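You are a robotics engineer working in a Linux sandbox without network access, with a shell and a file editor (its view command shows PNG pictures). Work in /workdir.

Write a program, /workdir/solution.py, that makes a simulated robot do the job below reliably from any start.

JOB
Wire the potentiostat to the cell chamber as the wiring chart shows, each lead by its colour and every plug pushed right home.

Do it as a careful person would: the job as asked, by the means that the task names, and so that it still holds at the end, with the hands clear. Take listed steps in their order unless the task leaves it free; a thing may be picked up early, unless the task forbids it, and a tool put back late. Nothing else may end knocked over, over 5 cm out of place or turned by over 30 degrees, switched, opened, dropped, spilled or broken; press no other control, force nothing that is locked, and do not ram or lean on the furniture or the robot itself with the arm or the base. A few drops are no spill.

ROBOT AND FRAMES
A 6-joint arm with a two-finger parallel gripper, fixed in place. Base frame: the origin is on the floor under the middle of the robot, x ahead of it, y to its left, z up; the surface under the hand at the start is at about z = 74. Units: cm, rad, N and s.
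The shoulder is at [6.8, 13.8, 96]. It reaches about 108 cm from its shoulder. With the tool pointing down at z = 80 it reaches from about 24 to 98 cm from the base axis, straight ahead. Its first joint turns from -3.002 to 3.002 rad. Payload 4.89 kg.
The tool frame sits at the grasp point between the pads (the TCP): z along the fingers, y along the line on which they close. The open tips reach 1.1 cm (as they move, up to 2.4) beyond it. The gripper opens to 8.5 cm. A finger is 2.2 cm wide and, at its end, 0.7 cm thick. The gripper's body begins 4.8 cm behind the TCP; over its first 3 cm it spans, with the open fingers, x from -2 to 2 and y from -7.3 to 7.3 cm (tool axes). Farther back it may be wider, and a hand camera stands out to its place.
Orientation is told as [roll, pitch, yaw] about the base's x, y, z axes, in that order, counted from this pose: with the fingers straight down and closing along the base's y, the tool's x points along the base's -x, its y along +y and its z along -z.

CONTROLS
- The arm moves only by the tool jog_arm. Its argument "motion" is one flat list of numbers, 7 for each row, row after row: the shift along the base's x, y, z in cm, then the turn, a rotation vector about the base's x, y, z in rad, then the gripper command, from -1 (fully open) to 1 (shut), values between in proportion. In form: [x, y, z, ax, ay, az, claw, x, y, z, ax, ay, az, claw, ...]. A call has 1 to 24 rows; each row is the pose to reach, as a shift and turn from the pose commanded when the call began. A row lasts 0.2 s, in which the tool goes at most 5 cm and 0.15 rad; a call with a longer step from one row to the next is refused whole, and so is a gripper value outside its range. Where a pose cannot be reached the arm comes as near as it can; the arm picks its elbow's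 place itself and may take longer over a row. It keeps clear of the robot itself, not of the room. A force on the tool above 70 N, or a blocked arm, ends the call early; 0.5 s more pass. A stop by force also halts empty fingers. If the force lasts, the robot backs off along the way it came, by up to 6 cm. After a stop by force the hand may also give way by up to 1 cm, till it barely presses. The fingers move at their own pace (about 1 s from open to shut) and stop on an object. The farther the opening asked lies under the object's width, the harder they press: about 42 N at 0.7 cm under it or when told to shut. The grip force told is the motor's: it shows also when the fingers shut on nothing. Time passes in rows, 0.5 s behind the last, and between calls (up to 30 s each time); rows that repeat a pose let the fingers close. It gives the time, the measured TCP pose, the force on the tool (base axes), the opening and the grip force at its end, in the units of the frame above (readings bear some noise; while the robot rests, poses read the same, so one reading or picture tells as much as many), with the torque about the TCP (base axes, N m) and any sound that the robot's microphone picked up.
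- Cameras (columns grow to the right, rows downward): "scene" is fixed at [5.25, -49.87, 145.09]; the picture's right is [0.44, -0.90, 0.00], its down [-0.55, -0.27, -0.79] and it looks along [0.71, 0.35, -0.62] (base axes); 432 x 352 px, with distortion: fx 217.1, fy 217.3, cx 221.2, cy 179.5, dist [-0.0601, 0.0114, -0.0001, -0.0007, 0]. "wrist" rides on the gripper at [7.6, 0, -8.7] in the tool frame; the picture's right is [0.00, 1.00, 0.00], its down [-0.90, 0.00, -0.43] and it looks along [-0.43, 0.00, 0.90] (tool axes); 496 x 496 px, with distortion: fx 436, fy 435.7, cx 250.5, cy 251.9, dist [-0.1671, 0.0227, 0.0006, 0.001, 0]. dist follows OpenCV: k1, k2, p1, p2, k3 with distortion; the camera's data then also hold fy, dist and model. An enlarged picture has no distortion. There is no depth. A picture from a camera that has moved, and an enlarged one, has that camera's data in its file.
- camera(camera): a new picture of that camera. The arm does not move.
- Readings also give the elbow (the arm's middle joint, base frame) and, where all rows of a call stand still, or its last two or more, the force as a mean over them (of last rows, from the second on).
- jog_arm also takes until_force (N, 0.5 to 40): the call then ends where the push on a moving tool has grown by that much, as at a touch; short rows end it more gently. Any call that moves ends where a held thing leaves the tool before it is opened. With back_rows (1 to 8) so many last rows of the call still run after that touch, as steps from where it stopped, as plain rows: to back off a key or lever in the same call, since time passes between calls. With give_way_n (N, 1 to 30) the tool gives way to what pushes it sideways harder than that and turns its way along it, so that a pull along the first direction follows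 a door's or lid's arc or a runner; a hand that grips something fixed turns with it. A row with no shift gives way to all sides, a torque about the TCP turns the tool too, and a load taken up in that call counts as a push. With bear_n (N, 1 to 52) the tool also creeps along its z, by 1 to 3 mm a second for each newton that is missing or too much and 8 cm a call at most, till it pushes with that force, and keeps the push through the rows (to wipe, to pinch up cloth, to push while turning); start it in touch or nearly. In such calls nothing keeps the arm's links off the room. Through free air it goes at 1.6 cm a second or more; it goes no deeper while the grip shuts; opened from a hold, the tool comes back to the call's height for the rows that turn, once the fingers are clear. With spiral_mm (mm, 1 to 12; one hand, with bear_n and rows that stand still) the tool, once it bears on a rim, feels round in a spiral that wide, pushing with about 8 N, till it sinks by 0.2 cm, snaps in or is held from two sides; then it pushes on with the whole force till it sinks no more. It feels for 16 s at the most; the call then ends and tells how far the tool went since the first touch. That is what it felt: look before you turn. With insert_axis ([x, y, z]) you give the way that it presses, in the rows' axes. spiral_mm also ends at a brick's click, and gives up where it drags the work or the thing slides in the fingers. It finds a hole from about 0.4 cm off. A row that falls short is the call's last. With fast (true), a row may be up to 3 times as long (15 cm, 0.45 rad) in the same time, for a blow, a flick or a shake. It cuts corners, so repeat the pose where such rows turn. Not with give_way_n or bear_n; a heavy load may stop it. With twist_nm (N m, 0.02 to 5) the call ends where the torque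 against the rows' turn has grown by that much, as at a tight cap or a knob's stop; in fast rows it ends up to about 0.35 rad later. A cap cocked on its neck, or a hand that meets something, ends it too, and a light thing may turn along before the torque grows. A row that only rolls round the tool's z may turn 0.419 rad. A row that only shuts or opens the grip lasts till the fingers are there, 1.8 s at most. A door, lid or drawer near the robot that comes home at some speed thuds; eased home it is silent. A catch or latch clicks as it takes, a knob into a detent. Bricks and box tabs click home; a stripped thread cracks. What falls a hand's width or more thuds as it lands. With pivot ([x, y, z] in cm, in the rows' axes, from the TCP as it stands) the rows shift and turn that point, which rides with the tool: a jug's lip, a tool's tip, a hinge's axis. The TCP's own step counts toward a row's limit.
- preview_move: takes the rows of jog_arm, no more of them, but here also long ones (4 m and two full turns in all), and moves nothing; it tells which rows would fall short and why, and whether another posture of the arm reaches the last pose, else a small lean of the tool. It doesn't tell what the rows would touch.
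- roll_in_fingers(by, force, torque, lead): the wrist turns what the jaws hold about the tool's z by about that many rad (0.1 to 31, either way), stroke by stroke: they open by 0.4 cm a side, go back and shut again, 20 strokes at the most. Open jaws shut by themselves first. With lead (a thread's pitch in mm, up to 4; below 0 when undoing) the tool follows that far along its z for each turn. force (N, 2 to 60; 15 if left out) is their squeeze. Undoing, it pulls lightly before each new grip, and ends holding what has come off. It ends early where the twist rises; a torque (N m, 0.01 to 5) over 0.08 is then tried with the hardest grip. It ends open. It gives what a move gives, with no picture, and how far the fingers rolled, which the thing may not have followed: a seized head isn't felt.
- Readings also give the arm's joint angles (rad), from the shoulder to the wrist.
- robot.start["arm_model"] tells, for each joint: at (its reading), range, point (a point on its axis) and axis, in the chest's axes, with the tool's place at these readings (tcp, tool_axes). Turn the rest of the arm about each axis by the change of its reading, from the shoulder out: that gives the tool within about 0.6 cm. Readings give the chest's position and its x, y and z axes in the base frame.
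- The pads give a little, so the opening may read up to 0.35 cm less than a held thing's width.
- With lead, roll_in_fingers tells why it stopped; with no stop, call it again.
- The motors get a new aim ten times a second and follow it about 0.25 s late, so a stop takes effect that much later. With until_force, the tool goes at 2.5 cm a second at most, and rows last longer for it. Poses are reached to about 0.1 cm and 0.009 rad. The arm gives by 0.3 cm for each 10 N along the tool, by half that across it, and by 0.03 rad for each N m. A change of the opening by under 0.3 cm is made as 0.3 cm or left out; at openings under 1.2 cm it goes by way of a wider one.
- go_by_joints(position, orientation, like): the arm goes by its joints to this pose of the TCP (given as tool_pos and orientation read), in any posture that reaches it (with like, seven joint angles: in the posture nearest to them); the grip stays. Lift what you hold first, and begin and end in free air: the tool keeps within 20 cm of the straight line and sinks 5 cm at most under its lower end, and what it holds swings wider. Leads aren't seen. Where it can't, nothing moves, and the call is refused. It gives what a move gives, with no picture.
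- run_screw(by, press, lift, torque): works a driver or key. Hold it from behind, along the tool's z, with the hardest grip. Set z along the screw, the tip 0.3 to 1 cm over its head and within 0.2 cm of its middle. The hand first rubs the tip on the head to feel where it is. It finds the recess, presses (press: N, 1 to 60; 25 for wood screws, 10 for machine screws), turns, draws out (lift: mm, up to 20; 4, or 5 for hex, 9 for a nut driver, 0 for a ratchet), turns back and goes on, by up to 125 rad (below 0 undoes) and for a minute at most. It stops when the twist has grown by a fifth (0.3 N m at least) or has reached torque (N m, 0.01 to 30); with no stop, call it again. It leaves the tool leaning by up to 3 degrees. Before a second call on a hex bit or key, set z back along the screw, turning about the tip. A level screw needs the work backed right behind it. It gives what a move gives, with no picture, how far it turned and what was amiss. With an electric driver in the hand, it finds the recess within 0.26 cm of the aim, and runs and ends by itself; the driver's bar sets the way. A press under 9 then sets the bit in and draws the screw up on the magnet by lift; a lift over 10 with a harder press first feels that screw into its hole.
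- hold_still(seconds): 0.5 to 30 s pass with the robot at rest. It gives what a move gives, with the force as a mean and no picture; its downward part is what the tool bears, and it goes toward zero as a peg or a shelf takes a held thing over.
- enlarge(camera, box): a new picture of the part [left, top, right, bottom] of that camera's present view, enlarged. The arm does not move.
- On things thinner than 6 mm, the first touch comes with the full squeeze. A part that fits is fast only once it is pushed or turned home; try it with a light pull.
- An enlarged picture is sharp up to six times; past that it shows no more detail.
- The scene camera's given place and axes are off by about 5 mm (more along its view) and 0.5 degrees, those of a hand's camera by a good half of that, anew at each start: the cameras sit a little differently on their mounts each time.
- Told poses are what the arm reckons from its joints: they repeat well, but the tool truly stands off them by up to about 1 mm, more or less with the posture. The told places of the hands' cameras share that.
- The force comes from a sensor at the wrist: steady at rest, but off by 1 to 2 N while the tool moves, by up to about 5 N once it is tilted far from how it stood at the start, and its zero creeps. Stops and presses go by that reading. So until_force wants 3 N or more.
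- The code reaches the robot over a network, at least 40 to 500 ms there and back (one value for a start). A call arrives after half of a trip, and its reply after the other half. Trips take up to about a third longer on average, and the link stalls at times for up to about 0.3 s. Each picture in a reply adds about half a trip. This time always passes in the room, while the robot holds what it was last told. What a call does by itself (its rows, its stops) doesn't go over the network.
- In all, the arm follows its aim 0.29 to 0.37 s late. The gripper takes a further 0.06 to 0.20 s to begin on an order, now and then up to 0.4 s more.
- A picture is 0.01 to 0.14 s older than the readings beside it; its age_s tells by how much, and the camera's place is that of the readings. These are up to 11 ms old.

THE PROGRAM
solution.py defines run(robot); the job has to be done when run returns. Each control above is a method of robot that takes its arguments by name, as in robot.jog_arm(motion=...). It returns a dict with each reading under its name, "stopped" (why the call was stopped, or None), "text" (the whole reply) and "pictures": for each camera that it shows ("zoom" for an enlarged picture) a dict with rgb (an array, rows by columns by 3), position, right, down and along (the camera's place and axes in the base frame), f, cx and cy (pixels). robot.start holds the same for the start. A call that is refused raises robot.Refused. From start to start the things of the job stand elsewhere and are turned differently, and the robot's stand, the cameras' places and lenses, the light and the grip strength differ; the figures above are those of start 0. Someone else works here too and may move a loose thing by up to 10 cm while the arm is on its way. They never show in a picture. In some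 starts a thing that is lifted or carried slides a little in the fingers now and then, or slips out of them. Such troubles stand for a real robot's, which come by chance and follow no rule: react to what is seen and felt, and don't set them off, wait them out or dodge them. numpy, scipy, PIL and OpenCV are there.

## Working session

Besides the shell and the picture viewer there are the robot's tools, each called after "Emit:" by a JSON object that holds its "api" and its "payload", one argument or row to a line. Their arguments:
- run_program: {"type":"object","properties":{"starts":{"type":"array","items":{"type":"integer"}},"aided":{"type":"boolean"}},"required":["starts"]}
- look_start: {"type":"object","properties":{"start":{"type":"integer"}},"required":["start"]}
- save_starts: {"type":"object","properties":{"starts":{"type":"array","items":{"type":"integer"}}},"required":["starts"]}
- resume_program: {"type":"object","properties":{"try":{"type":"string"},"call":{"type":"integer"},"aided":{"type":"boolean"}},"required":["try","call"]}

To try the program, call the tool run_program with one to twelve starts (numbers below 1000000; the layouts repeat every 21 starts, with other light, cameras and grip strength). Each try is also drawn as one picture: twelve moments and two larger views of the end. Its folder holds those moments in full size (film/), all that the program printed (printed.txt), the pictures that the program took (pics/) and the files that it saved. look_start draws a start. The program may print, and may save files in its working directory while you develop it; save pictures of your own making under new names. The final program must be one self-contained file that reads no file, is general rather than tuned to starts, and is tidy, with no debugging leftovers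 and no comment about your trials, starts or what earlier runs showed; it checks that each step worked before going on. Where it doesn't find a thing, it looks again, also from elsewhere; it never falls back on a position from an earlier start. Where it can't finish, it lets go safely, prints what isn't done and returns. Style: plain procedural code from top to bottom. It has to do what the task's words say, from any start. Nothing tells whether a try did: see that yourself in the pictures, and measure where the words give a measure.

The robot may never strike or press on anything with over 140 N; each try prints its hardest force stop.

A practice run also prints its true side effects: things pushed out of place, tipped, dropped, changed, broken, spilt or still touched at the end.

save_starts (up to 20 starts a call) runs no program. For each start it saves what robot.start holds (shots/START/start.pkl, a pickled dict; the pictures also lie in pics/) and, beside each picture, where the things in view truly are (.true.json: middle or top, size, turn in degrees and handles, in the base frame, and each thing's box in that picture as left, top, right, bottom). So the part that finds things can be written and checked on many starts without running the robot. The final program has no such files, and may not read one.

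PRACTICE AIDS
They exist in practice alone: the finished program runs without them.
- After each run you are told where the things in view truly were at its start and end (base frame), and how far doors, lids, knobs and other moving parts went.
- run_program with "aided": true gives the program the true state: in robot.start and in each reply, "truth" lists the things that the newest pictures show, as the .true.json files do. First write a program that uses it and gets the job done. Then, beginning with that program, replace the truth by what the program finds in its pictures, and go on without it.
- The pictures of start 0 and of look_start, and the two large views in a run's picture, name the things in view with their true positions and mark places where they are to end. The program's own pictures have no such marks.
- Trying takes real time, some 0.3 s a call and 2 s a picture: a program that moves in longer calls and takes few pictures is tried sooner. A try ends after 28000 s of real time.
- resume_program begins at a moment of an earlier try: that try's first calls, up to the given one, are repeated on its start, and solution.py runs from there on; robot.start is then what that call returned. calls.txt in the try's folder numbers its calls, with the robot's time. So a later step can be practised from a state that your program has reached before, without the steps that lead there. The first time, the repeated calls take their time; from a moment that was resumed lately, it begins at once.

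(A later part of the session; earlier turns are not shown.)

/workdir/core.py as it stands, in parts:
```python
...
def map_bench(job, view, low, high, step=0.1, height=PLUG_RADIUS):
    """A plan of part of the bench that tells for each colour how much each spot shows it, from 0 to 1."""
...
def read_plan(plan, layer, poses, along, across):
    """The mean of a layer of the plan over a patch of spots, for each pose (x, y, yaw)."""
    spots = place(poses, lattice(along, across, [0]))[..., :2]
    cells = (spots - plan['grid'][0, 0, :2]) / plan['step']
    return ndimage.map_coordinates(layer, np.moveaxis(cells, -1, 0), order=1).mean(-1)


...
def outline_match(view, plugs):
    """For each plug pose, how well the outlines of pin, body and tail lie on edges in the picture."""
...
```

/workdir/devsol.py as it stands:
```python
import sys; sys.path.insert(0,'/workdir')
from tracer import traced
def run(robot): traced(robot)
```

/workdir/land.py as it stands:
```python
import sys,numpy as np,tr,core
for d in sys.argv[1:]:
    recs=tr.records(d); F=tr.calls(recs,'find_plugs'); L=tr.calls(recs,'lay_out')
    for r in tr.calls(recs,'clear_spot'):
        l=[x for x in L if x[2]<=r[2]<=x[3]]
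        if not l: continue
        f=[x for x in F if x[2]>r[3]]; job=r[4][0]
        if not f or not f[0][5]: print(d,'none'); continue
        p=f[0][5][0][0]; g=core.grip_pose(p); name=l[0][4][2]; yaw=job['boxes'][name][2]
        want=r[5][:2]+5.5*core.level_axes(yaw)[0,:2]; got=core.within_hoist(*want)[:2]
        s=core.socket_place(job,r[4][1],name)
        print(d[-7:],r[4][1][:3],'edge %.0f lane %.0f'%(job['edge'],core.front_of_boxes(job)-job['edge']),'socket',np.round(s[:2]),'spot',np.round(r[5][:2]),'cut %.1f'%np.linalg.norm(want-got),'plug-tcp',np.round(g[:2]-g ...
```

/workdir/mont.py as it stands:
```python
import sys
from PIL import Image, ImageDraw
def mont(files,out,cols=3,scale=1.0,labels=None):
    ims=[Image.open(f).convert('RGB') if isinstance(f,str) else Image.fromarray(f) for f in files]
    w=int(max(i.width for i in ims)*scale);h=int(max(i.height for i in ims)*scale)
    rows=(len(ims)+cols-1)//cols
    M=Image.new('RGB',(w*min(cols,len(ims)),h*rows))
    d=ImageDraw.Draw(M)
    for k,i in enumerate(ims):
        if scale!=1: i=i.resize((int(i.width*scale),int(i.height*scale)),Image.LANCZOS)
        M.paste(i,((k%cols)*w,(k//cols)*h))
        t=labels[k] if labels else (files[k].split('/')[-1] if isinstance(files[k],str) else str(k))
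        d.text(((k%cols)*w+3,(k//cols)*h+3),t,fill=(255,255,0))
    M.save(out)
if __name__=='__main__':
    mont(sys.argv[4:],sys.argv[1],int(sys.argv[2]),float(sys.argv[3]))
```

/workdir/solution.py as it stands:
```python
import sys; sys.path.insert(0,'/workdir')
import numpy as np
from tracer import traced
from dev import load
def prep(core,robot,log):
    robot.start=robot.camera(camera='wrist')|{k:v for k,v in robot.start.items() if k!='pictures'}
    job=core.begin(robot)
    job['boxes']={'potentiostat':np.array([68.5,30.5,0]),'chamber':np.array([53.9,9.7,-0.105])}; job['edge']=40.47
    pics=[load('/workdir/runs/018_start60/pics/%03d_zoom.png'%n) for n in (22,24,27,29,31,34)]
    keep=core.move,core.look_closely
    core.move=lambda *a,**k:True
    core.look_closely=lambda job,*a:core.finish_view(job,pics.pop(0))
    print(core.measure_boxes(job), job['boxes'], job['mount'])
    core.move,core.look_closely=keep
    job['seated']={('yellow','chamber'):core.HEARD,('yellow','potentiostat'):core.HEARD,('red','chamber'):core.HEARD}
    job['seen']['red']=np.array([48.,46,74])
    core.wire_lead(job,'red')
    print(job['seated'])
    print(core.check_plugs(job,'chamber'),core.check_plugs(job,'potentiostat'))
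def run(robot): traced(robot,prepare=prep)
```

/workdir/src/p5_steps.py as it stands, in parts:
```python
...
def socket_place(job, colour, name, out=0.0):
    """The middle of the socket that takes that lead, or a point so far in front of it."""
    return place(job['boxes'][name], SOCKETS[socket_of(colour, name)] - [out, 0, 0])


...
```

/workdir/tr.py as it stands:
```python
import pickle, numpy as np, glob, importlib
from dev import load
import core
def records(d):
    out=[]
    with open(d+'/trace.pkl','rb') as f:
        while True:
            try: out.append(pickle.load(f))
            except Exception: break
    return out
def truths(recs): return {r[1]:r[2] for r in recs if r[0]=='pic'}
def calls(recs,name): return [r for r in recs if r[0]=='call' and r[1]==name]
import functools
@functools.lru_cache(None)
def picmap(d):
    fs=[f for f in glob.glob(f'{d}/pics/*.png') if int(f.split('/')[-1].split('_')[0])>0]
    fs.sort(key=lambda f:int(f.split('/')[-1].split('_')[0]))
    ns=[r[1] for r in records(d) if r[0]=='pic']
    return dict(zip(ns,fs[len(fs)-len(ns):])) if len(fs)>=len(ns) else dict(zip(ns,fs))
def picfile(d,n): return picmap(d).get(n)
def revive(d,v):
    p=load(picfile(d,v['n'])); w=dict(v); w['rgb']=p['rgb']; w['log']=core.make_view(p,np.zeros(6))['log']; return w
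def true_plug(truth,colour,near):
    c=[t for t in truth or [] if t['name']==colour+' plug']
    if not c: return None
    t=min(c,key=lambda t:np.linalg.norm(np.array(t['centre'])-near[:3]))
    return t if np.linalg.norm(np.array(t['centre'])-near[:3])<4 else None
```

Emit:
{"api": "resume_program", "payload": {
  "try": "runs/018_start60",
  "call": 119,
  "aided": true
}}

```text
start 60: the program ran to its end; ended at 460 s after 99 calls; force stops 0; side effects: none; picture: runs/024_start60/film.png
truly, at the start (base frame, cm): yellow lead middle [73.8, 57.4, 74.4]; yellow plug middle [61.6, 66.8, 74.6], turned -116.0 degrees; yellow plug middle [59.2, 62.6, 74.6], turned -117.0 degrees; blue lead middle [75.7, 58.4, 74.3]; blue plug middle [60.8, 57.1, 74.6], turned -83.0 degrees; blue plug middle [61.1, 53.0, 74.6], turned -83.0 degrees; red lead middle [78.6, 51.1, 74.4]; red plug middle [64.1, 48.5, 74.6], turned -70.0 degrees; red plug middle [64.3, 43.9, 74.6], turned -69.0 degrees; white lead middle [63.4, -0.4, 74.2]; white plug middle [48.0, -0.2, 74.6], turned -83.0 degrees; white plug middle [48.6, -4.6, 74.6], turned -83.0 degrees; green lead middle [79.3, -23.4, 74.2]; green plug middle [64.3, -20.2, 74.6], turned -94.0 degrees; green plug middle [64.0, -24.6, 74.6], turned -94.0 degrees; cell chamber middle [60.2, 17.6, 77.9], turned -96.0 degrees
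truly, at the end (base frame, cm): yellow lead middle [49.2, 17.6, 75.6]; yellow plug middle [67.7, 23.3, 77.0], turned -101.0 degrees; blue lead middle [54.8, 62.8, 74.2]; blue plug middle [53.8, 46.8, 74.6], turned 5.0 degrees; blue plug middle [60.7, 48.9, 74.6], turned 7.0 degrees; red lead middle [47.6, 26.0, 75.1]; red plug middle [53.9, 16.9, 77.0], turned 84.0 degrees; red plug middle [67.7, 26.9, 77.0], turned 90.0 degrees; white plug middle [47.9, -0.2, 74.6], turned -94.0 degrees; white plug middle [48.6, -4.6, 74.6], turned -83.0 degrees; green lead middle [79.3, -23.4, 74.2]; potentiostat middle [74.5, 30.5, 77.6], turned -90.0 degrees; cell chamber middle [59.4, 9.1, 77.9], turned -96.0 degrees; wiring chart middle [95.4, 13.3, 90.2], turned -84.0 degrees
True {'potentiostat': array([ 6.84845160e+01,  3.04677793e+01, -7.09059931e-04]), 'chamber': array([53.87756335,  9.63313839, -0.1022805 ])} [-0.03053376 -0.29172009 -0.0296961   0.00363495  0.00130536  0.00067031]
{('yellow', 'chamber'): 0.27, ('yellow', 'potentiostat'): 0.12, ('red', 'chamber'): 0.27, ('red', 'potentiostat'): 0.12}
True True
```

```bash
cd /workdir && awk '/> unplug/{p=1} p' runs/024_start60/log.txt | grep -v "right_way\|follow_box\|plugs_near" | sed 's/^ *//' | cut -c1-170 | head -130
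```

```text
> unplug [red, chamber]
> face_panel [chamber]
#24 t304 11  [47.05, 10.29, 91.64] [-0.002, -0.298, -0.099] F[-0.4, 0.4, -0.1] w8.52
> check_box [chamber]
#25 camera wrist 
< check_box  = True
< face_panel  = [52.883, 9.735, 77.0]
> grip_seated [red, chamber, 0]
#26 t306 3  [52.59, 17.08, 86.45] [-0.002, 0.002, -0.101] F[-0.2, 0.2, -0.1] w2.57
#27 t310 15 {'until_force': '8'} [52.6, 16.91, 79.1] [0.002, -0.002, -0.101] F[0.1, -0.2, 0.1] w2.57
#28 t312 1  [52.6, 17.02, 79.1] [0.003, -0.002, -0.106] F[-0.1, 0.4, -0.1] w1.25
< grip_seated  = [2.0, 0.0, -2.0, 0.0, 0.0]
#29 t314 10 {'until_force': '25'} [49.65, 17.28, 79.11] [0.003, -0.001, -0.108] F[-0.3, 0.2, -0.5] w1.25 HEARD pop
< unplug  = [2.0, 0.0, -2.0, 0.0, 0.0]
> hoist []
#30 t316 1 {'until_force': '8'} [49.61, 17.27, 81.11] [0.003, -0.001, -0.108] F[-0.4, 0.8, -1.1] w1.25
#31 t321 6 {'until_force': '8'} [44.81, 17.3, 90.44] [0.003, -0.001, -0.108] F[-0.7, 0.5, -0.6] w1.25
#32 t337 20 {'until_force': '8'} [44.82, 17.29, 130.08] [-0.003, 0.0, -0.108] F[-0.5, 0.2, -0.8] w1.25
#33 t340 2 {'until_force': '8'} [44.82, 17.27, 133.99] [-0.003, 0.0, -0.108] F[-0.6, 0.4, -0.2] w1.25
< hoist  = True
> lay_out [red, chamber]
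#34 t342 10  [51.87, 40.24, 134.03] [0.002, 0.003, -0.099] F[-0.3, -0.3, -0.5] w1.25
> clear_spot [red, [53.474, 48.821]]
#35 camera wrist 
< clear_spot  = [48.47, 42.821]
#36 t344 4  [55.71, 42.11, 128.02] [0.006, -0.005, -0.1] F[0.0, -0.4, -0.1] w1.25
#37 t345 2  [55.72, 42.02, 124.94] [-0.002, -0.002, -0.108] F[-0.6, 0.5, 0.0] w1.25
#38 t349 15  [44.99, 17.79, 114.0] [0.0, 0.0, -0.1] F[-0.4, 0.3, 0.0] w1.25
#39 t352 13  [44.97, 17.84, 88.6] [-0.001, 0.001, -0.1] F[0.0, -0.4, 0.3] w1.25
< lay_out  = True
> insert [red, chamber, [2.0, 0.0, -2.0, 0.0, 0.0]]
#40 t354 6 {'until_force': '10'} [44.96, 17.88, 88.76] [0.002, -0.702, -0.105] F[-0.5, 1.2, 1.2] w1.25
> check_box [chamber]
#41 camera wrist 
< check_box  = True
#42 t357 6  [47.46, 17.53, 84.98] [0.002, 0.007, -0.103] F[-0.5, 0.4, -0.1] w1.25
#43 t360 13 {'until_force': '6'} [48.99, 17.44, 78.97] [-0.002, -0.002, -0.103] F[-0.4, 0.1, -1.0] w1.25
> sight_pin [red, chamber, [2.0, 0.0, -2.0, 0.0, 0.0]]
#44 enlarge wrist [123, 241, 378, 496]
< find_socket [view#44, [54.562, 16.859, 77.0], -0.100, 0.500] = [[54.552, 16.765, 77.033], 0.893]
< sight_pin  = [[2.075, -0.06, -2.043, 0.0, -0.024], [54.594, 16.76, 77.0]]
> start_pin [[2.075, -0.06, -2.043, 0.0, -0.024], [54.594, 16.76, 77.0], -0.100]
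#45 t363 3 {'until_force': '9'} [50.33, 17.29, 79.01] [0.0, -0.023, -0.096] F[0.0, 0.4, -0.4] w1.25
#46 t364 1 {'until_force': '9'} [50.26, 17.19, 79.01] [0.0, -0.023, -0.096] F[-0.6, 0.7, 0.2] w1.25
#47 t369 24 {'until_force': '9'} [51.95, 17.11, 79.02] [0.0, -0.023, -0.101] F[0.4, 1.0, -0.8] w1.25 STOP stopped in row 19: the force on the tool changed by as much as w
< push [[0.995, -0.1, 0.0], 2.500, 9] = None
< start_pin  = [2.075, -0.06, -2.043, 0.0, -0.024]
> push_home [[2.075, -0.06, -2.043, 0.0, -0.024], [54.594, 16.76, 77.0], -0.100]
#48 t370 1  [51.94, 17.09, 79.01] [0.002, -0.026, -0.1] F[0.7, 3.1, 1.3] w1.25
#49 t372 12 {'until_force': '18'} [52.08, 17.09, 79.02] [-0.002, -0.019, -0.098] F[0.1, 0.6, 0.6] w1.25 STOP stopped in row 8: the force on the tool changed by as much as
< push [[0.995, -0.1, 0.0], 1.146, 18] = None
< push_home  = None
< insert  = True
#50 t373 1  [52.09, 17.08, 78.94] [-0.005, -0.026, -0.098] F[-0.5, 0.5, 0.0] w2.52
#51 t374 2  [52.1, 17.03, 86.55] [0.0, -0.028, -0.098] F[-0.4, 0.1, 0.5] w2.52
> check_plugs [chamber]
> face_panel [chamber]
#52 t376 3  [47.06, 10.35, 91.6] [-0.002, -0.295, -0.101] F[-0.3, 0.4, 0.5] w8.47
> check_box [chamber]
#53 camera wrist 
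< check_box  = True
< face_panel  = [52.845, 9.796, 77.0]
#54 enlarge wrist [83, 43, 419, 378]
> seating [view#54, yellow, chamber]
< seating  = None
> seating [view#54, red, chamber]
< seating  = 0.450
> press_again [yellow, chamber, 0, False]
> grip_seated [yellow, chamber, 0]
#55 t378 3  [51.14, 2.62, 86.56] [0.002, 0.0, -0.1] F[0.0, -0.2, -0.1] w2.52
#56 t382 16 {'until_force': '8'} [51.12, 2.66, 79.01] [-0.002, -0.003, -0.101] F[-0.5, 0.5, 0.5] w2.52
#57 t384 1  [51.11, 2.7, 79.01] [0.0, -0.003, -0.108] F[-0.9, 0.5, 0.0] w1.25
< grip_seated  = [2.0, 0.0, -2.0, 0.0, 0.0]
> push_home [[2.0, 0.0, -2.0, 0.0, 0.0], [53.105, 2.446, 77.0], -0.102]
#58 t385 1  [51.11, 2.68, 79.01] [-0.002, -0.004, -0.101] F[-0.8, -0.5, 0.3] w1.25
#59 t387 7 {'until_force': '18'} [51.14, 2.68, 79.03] [0.0, 0.007, -0.101] F[-15.4, 1.2, 4.1] w1.25
< push [[0.995, -0.102, 0.0], 0.600, 18] = None
< push_home  = None
< press_again  = True
#60 t388 1  [51.13, 2.69, 79.03] [0.0, 0.005, -0.101] F[-0.8, 0.3, -0.3] w2.52
#61 t390 2  [51.69, 2.6, 86.5] [-0.004, -0.003, -0.101] F[-0.2, -0.2, 0.1] w2.52
> press_again [red, chamber, 0.450, True]
> grip_seated [red, chamber, 0.450]
#62 t391 4  [52.16, 17.07, 86.46] [0.002, 0.005, -0.101] F[-0.8, -0.3, 0.2] w2.52
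#63 t395 15 {'until_force': '8'} [52.17, 16.96, 79.01] [0.0, -0.002, -0.101] F[-0.5, 0.7, -0.2] w2.52
#64 t396 1  [52.17, 17.03, 79.02] [0.002, -0.002, -0.099] F[-0.6, 2.9, -0.5] w1.25
< grip_seated  = [2.0, 0.0, -2.0, 0.0, 0.0]
> push_home [[2.0, 0.0, -2.0, 0.0, 0.0], [54.575, 16.771, 77.0], -0.102]
#65 t397 1  [52.17, 17.04, 79.02] [0.0, -0.002, -0.099] F[-0.7, 1.7, -0.4] w1.25
#66 t400 11 {'until_force': '18'} [52.69, 16.98, 79.03] [0.0, 0.007, -0.101] F[-15.9, 1.8, 4.3] w1.25 HEARD snap
< push [[0.995, -0.102, 0.0], 1.016, 18] = None
< push_home  = None
< press_again  = True
#67 t402 1  [52.68, 16.98, 79.03] [0.0, 0.007, -0.101] F[-0.5, -0.2, -0.7] w2.52
#68 t403 2  [53.1, 16.93, 86.5] [-0.004, -0.002, -0.11] F[-0.7, 0.3, -0.7] w2.52
< check_plugs  = False
> find_plugs [red, 1]
#69 t406 8  [40.35, 42.81, 106.58] [0.0, 0.1, 0.005] F[-0.2, 0.2, -0.6] w8.47
#70 camera wrist 
#71 enlarge wrist [161, 159, 302, 300]
> plugs_in_close_view [view#71, red, [46.201, 40.978, 74.6]]
< plugs_in_close_view  = [plan, [[47.318, 42.301, 74.552, 0.87, 0.0]]]
< find_plugs  = [[[47.318, 42.301, 74.552, 0.87, 0.0], plan]]
< best_plug [[[[47.318, 42.301, 74.552, 0.87, 0.0], plan]], []] = [47.318, 42.301, 74.552, 0.87, 0.0]
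> take_plug [red, [47.318, 42.301, 74.552, 0.87, 0.0]]
> view_plug [red, [47.318, 42.301, 74.552, 0.87, 0.0]]
#72 t408 7  [42.25, 43.97, 87.54] [0.005, 0.003, 0.871] F[0.0, 0.2, -0.3] w2.52
#73 enlarge wrist [55, 113, 258, 315]
#74 t410 2  [46.03, 40.78, 86.45] [-0.002, 0.0, 0.867] F[-0.7, 0.3, -0.8] w2.52
#75 enlarge wrist [142, 112, 359, 329]
< locate_plug [[view#73, view#75], [47.456, 42.375, 74.6, 0.85, 0.0]] = [[47.321, 42.222, 74.735, 0.86, -0.054], 0.866]
< view_plug  = [plan, [47.338, 42.23, 74.669, 0.865, 0.0]]
#76 t412 1  [45.96, 40.73, 85.0] [-0.003, 0.0, 0.867] F[-0.6, 0.0, 0.4] w2.52
#77 t416 17 {'until_force': '8'} [46.07, 40.75, 76.69] [0.005, 0.002, 0.868] F[-0.4, 0.1, -0.2] w2.52
#78 t417 1  [46.07, 40.75, 76.68] [0.005, 0.002, 0.868] F[-0.6, 0.0, 0.0] w1.25
< take_plug  = [1.953, 0.0, -2.087, 0.0, 0.002]
> bring_over [red, potentiostat]
#79 t419 1 {'until_force': '8'} [46.06, 40.72, 78.63] [0.005, 0.002, 0.868] F[-0.5, -0.1, -0.8] w1.25
#80 t422 4 {'until_force': '8'} [46.09, 40.78, 86.52] [-0.003, 0.0, 0.867] F[0.6, 0.1, -1.1] w1.25
#81 t431 10 {'until_force': '8'} [58.86, 26.83, 88.71] [0.002, -0.002, 0.002] F[-1.1, 0.3, -0.9] w1.25
< bring_over  = True
> insert [red, potentiostat, [1.953, 0.0, -2.087, 0.0, 0.002]]
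#82 t433 5 {'until_force': '10'} [58.73, 26.9, 88.64] [0.003, -0.705, -0.009] F[-0.4, 1.1, 0.8] w1.25
> check_box [potentiostat]
#83 camera wrist 
< check_box  = True
#84 t435 6  [61.48, 26.87, 85.08] [0.005, 0.003, -0.002] F[-0.3, -0.3, -0.4] w1.25
#85 t438 13 {'until_force': '6'} [62.9, 26.8, 79.03] [-0.002, 0.009, -0.002] F[-0.1, 0.5, -0.2] w1.25
> sight_pin [red, potentiostat, [1.953, 0.0, -2.087, 0.0, 0.002]]
#86 enlarge wrist [123, 242, 377, 496]
```

View /workdir/runs/024_start60/film.png

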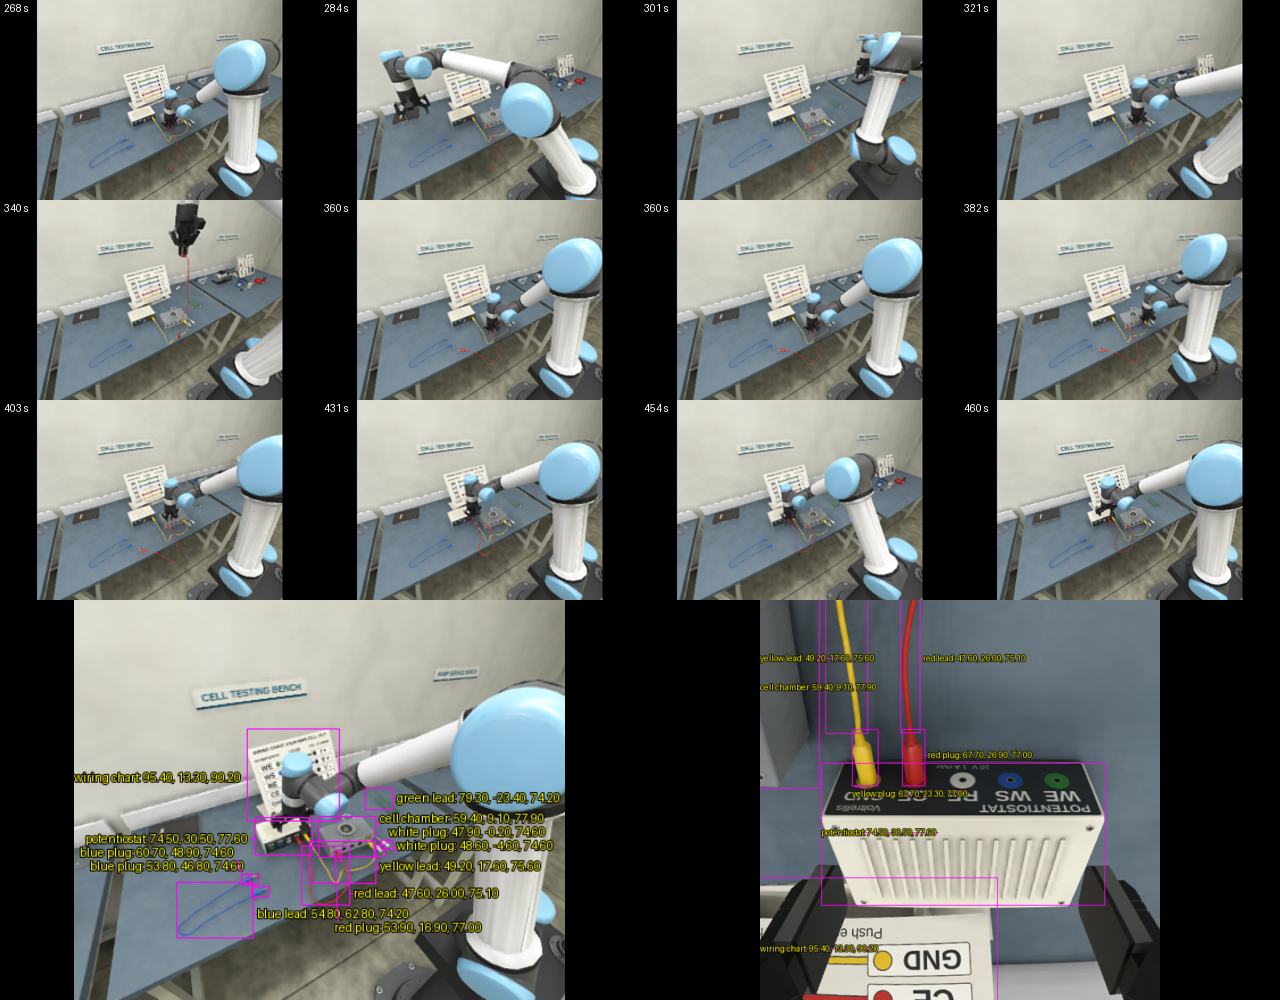

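```bash
cd /workdir && python3 - <<'EOF'
import tr,core,numpy as np
from mont import mont
d='runs/024_start60'; recs=tr.records(d)
ims=[]
for r in tr.calls(recs,'seating'):
    job,v,c,name=r[4]; v=tr.revive(d,v)
    yaw, socket = job['boxes'][name][2], core.socket_place(job, c, name)
    outs = np.arange(-0.2, 1.5, 0.05)
    plugs = np.array([[*core.socket_place(job, c, name, out), yaw, 0] for out in outs])
    m=core.outline_match(v, plugs); best=np.argmax(m)
    plan = core.map_bench(job, v, socket[:2] - 9, socket[:2] + 9, height=3.0)
    shown = core.read_plan(plan, plan[c], plugs[best, [0, 1, 3]], np.linspace(-2.8, -1.2, 5), (-0.35, 0, 0.35))
    print(v['n'],c,name,outs[best].round(2),m[best].round(2),shown.round(2))
    if c=='yellow' and name=='chamber': ims+= [v['rgb'], np.dstack([plan[c],plan['seen']*0.3,plan[c]*0]).repeat(3,0).repeat(3,1).__mul__(255).astype(np.uint8)]
mont(ims,'tmp/m.png',4,0.8)
EOF
```

```text
54 yellow chamber -0.1 0.6 0.43
54 red chamber 0.45 0.69 0.84
96 yellow chamber -0.05 0.7 0.93
96 red chamber -0.05 0.65 0.97
99 yellow potentiostat -0.2 0.77 1.0
99 red potentiostat -0.15 0.73 1.0
```

View /workdir/tmp/m.png

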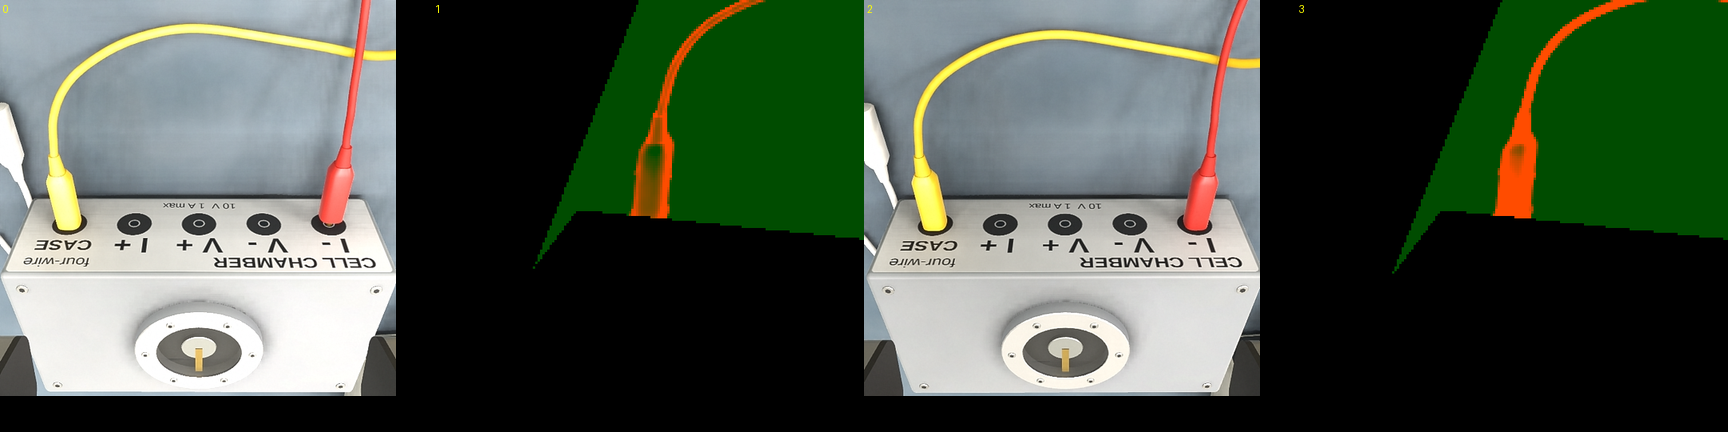

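```bash
cd /workdir && cp devsol.py solution.py && sed -i "s/want=r\[5\]\[:2\]+5.5\*/want=r[5][:2]+7.3*/; s/got=core.within_hoist(\*want)\[:2\]/got=want/; s/'cut %.1f'%np.linalg.norm(want-got)/'room %.1f'%core.room_for_hand(job,g)/" land.py && cat summ.py
```

```text
"""compact step summary"""
import sys,re
for d in sys.argv[1:]:
    print('==',d); line=''
    for l in open(d+'/log.txt'):
        t=l.strip()
        m=re.match(r'#(\d+) ',t)
        if m: n=m.group(1)
        if t.startswith('> wire_lead'): print(line); line=t[13:-1].upper()+':'
        elif t.startswith('> find_plugs'): line+=f' |#{n}'
        elif t.startswith('< find_plugs'): line+=' found%d'%t.count('plan')
        elif re.match(r'< (take_plug|hoist|lay_out|bring_over|check_box|start_pin|insert|press_again|shift_by_cord|make_room|check_plugs) ',t):
            k=t.split()[1]; bad=t.endswith(('False','None'))
            if bad: line+=f' !{k}#{n}'
            elif k not in('take_plug','lay_out','check_box','start_pin'): line+=' '+k
        elif 'spiral_mm' in t: line+=' spiral'
        elif t.startswith('> push_home'): line+=' p'
        elif 'until_force' in t and re.search(r"'(18|25)'",t): line+='+'
        elif t.startswith('> put_down'): line+=' putdown'
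        if 'HEARD' in t: line+='('+t.split('HEARD')[1].strip()[:12]+')'
        if t.startswith(('PRINT','Traceback')): line+='\n'+t[:150]
    print(line)
```

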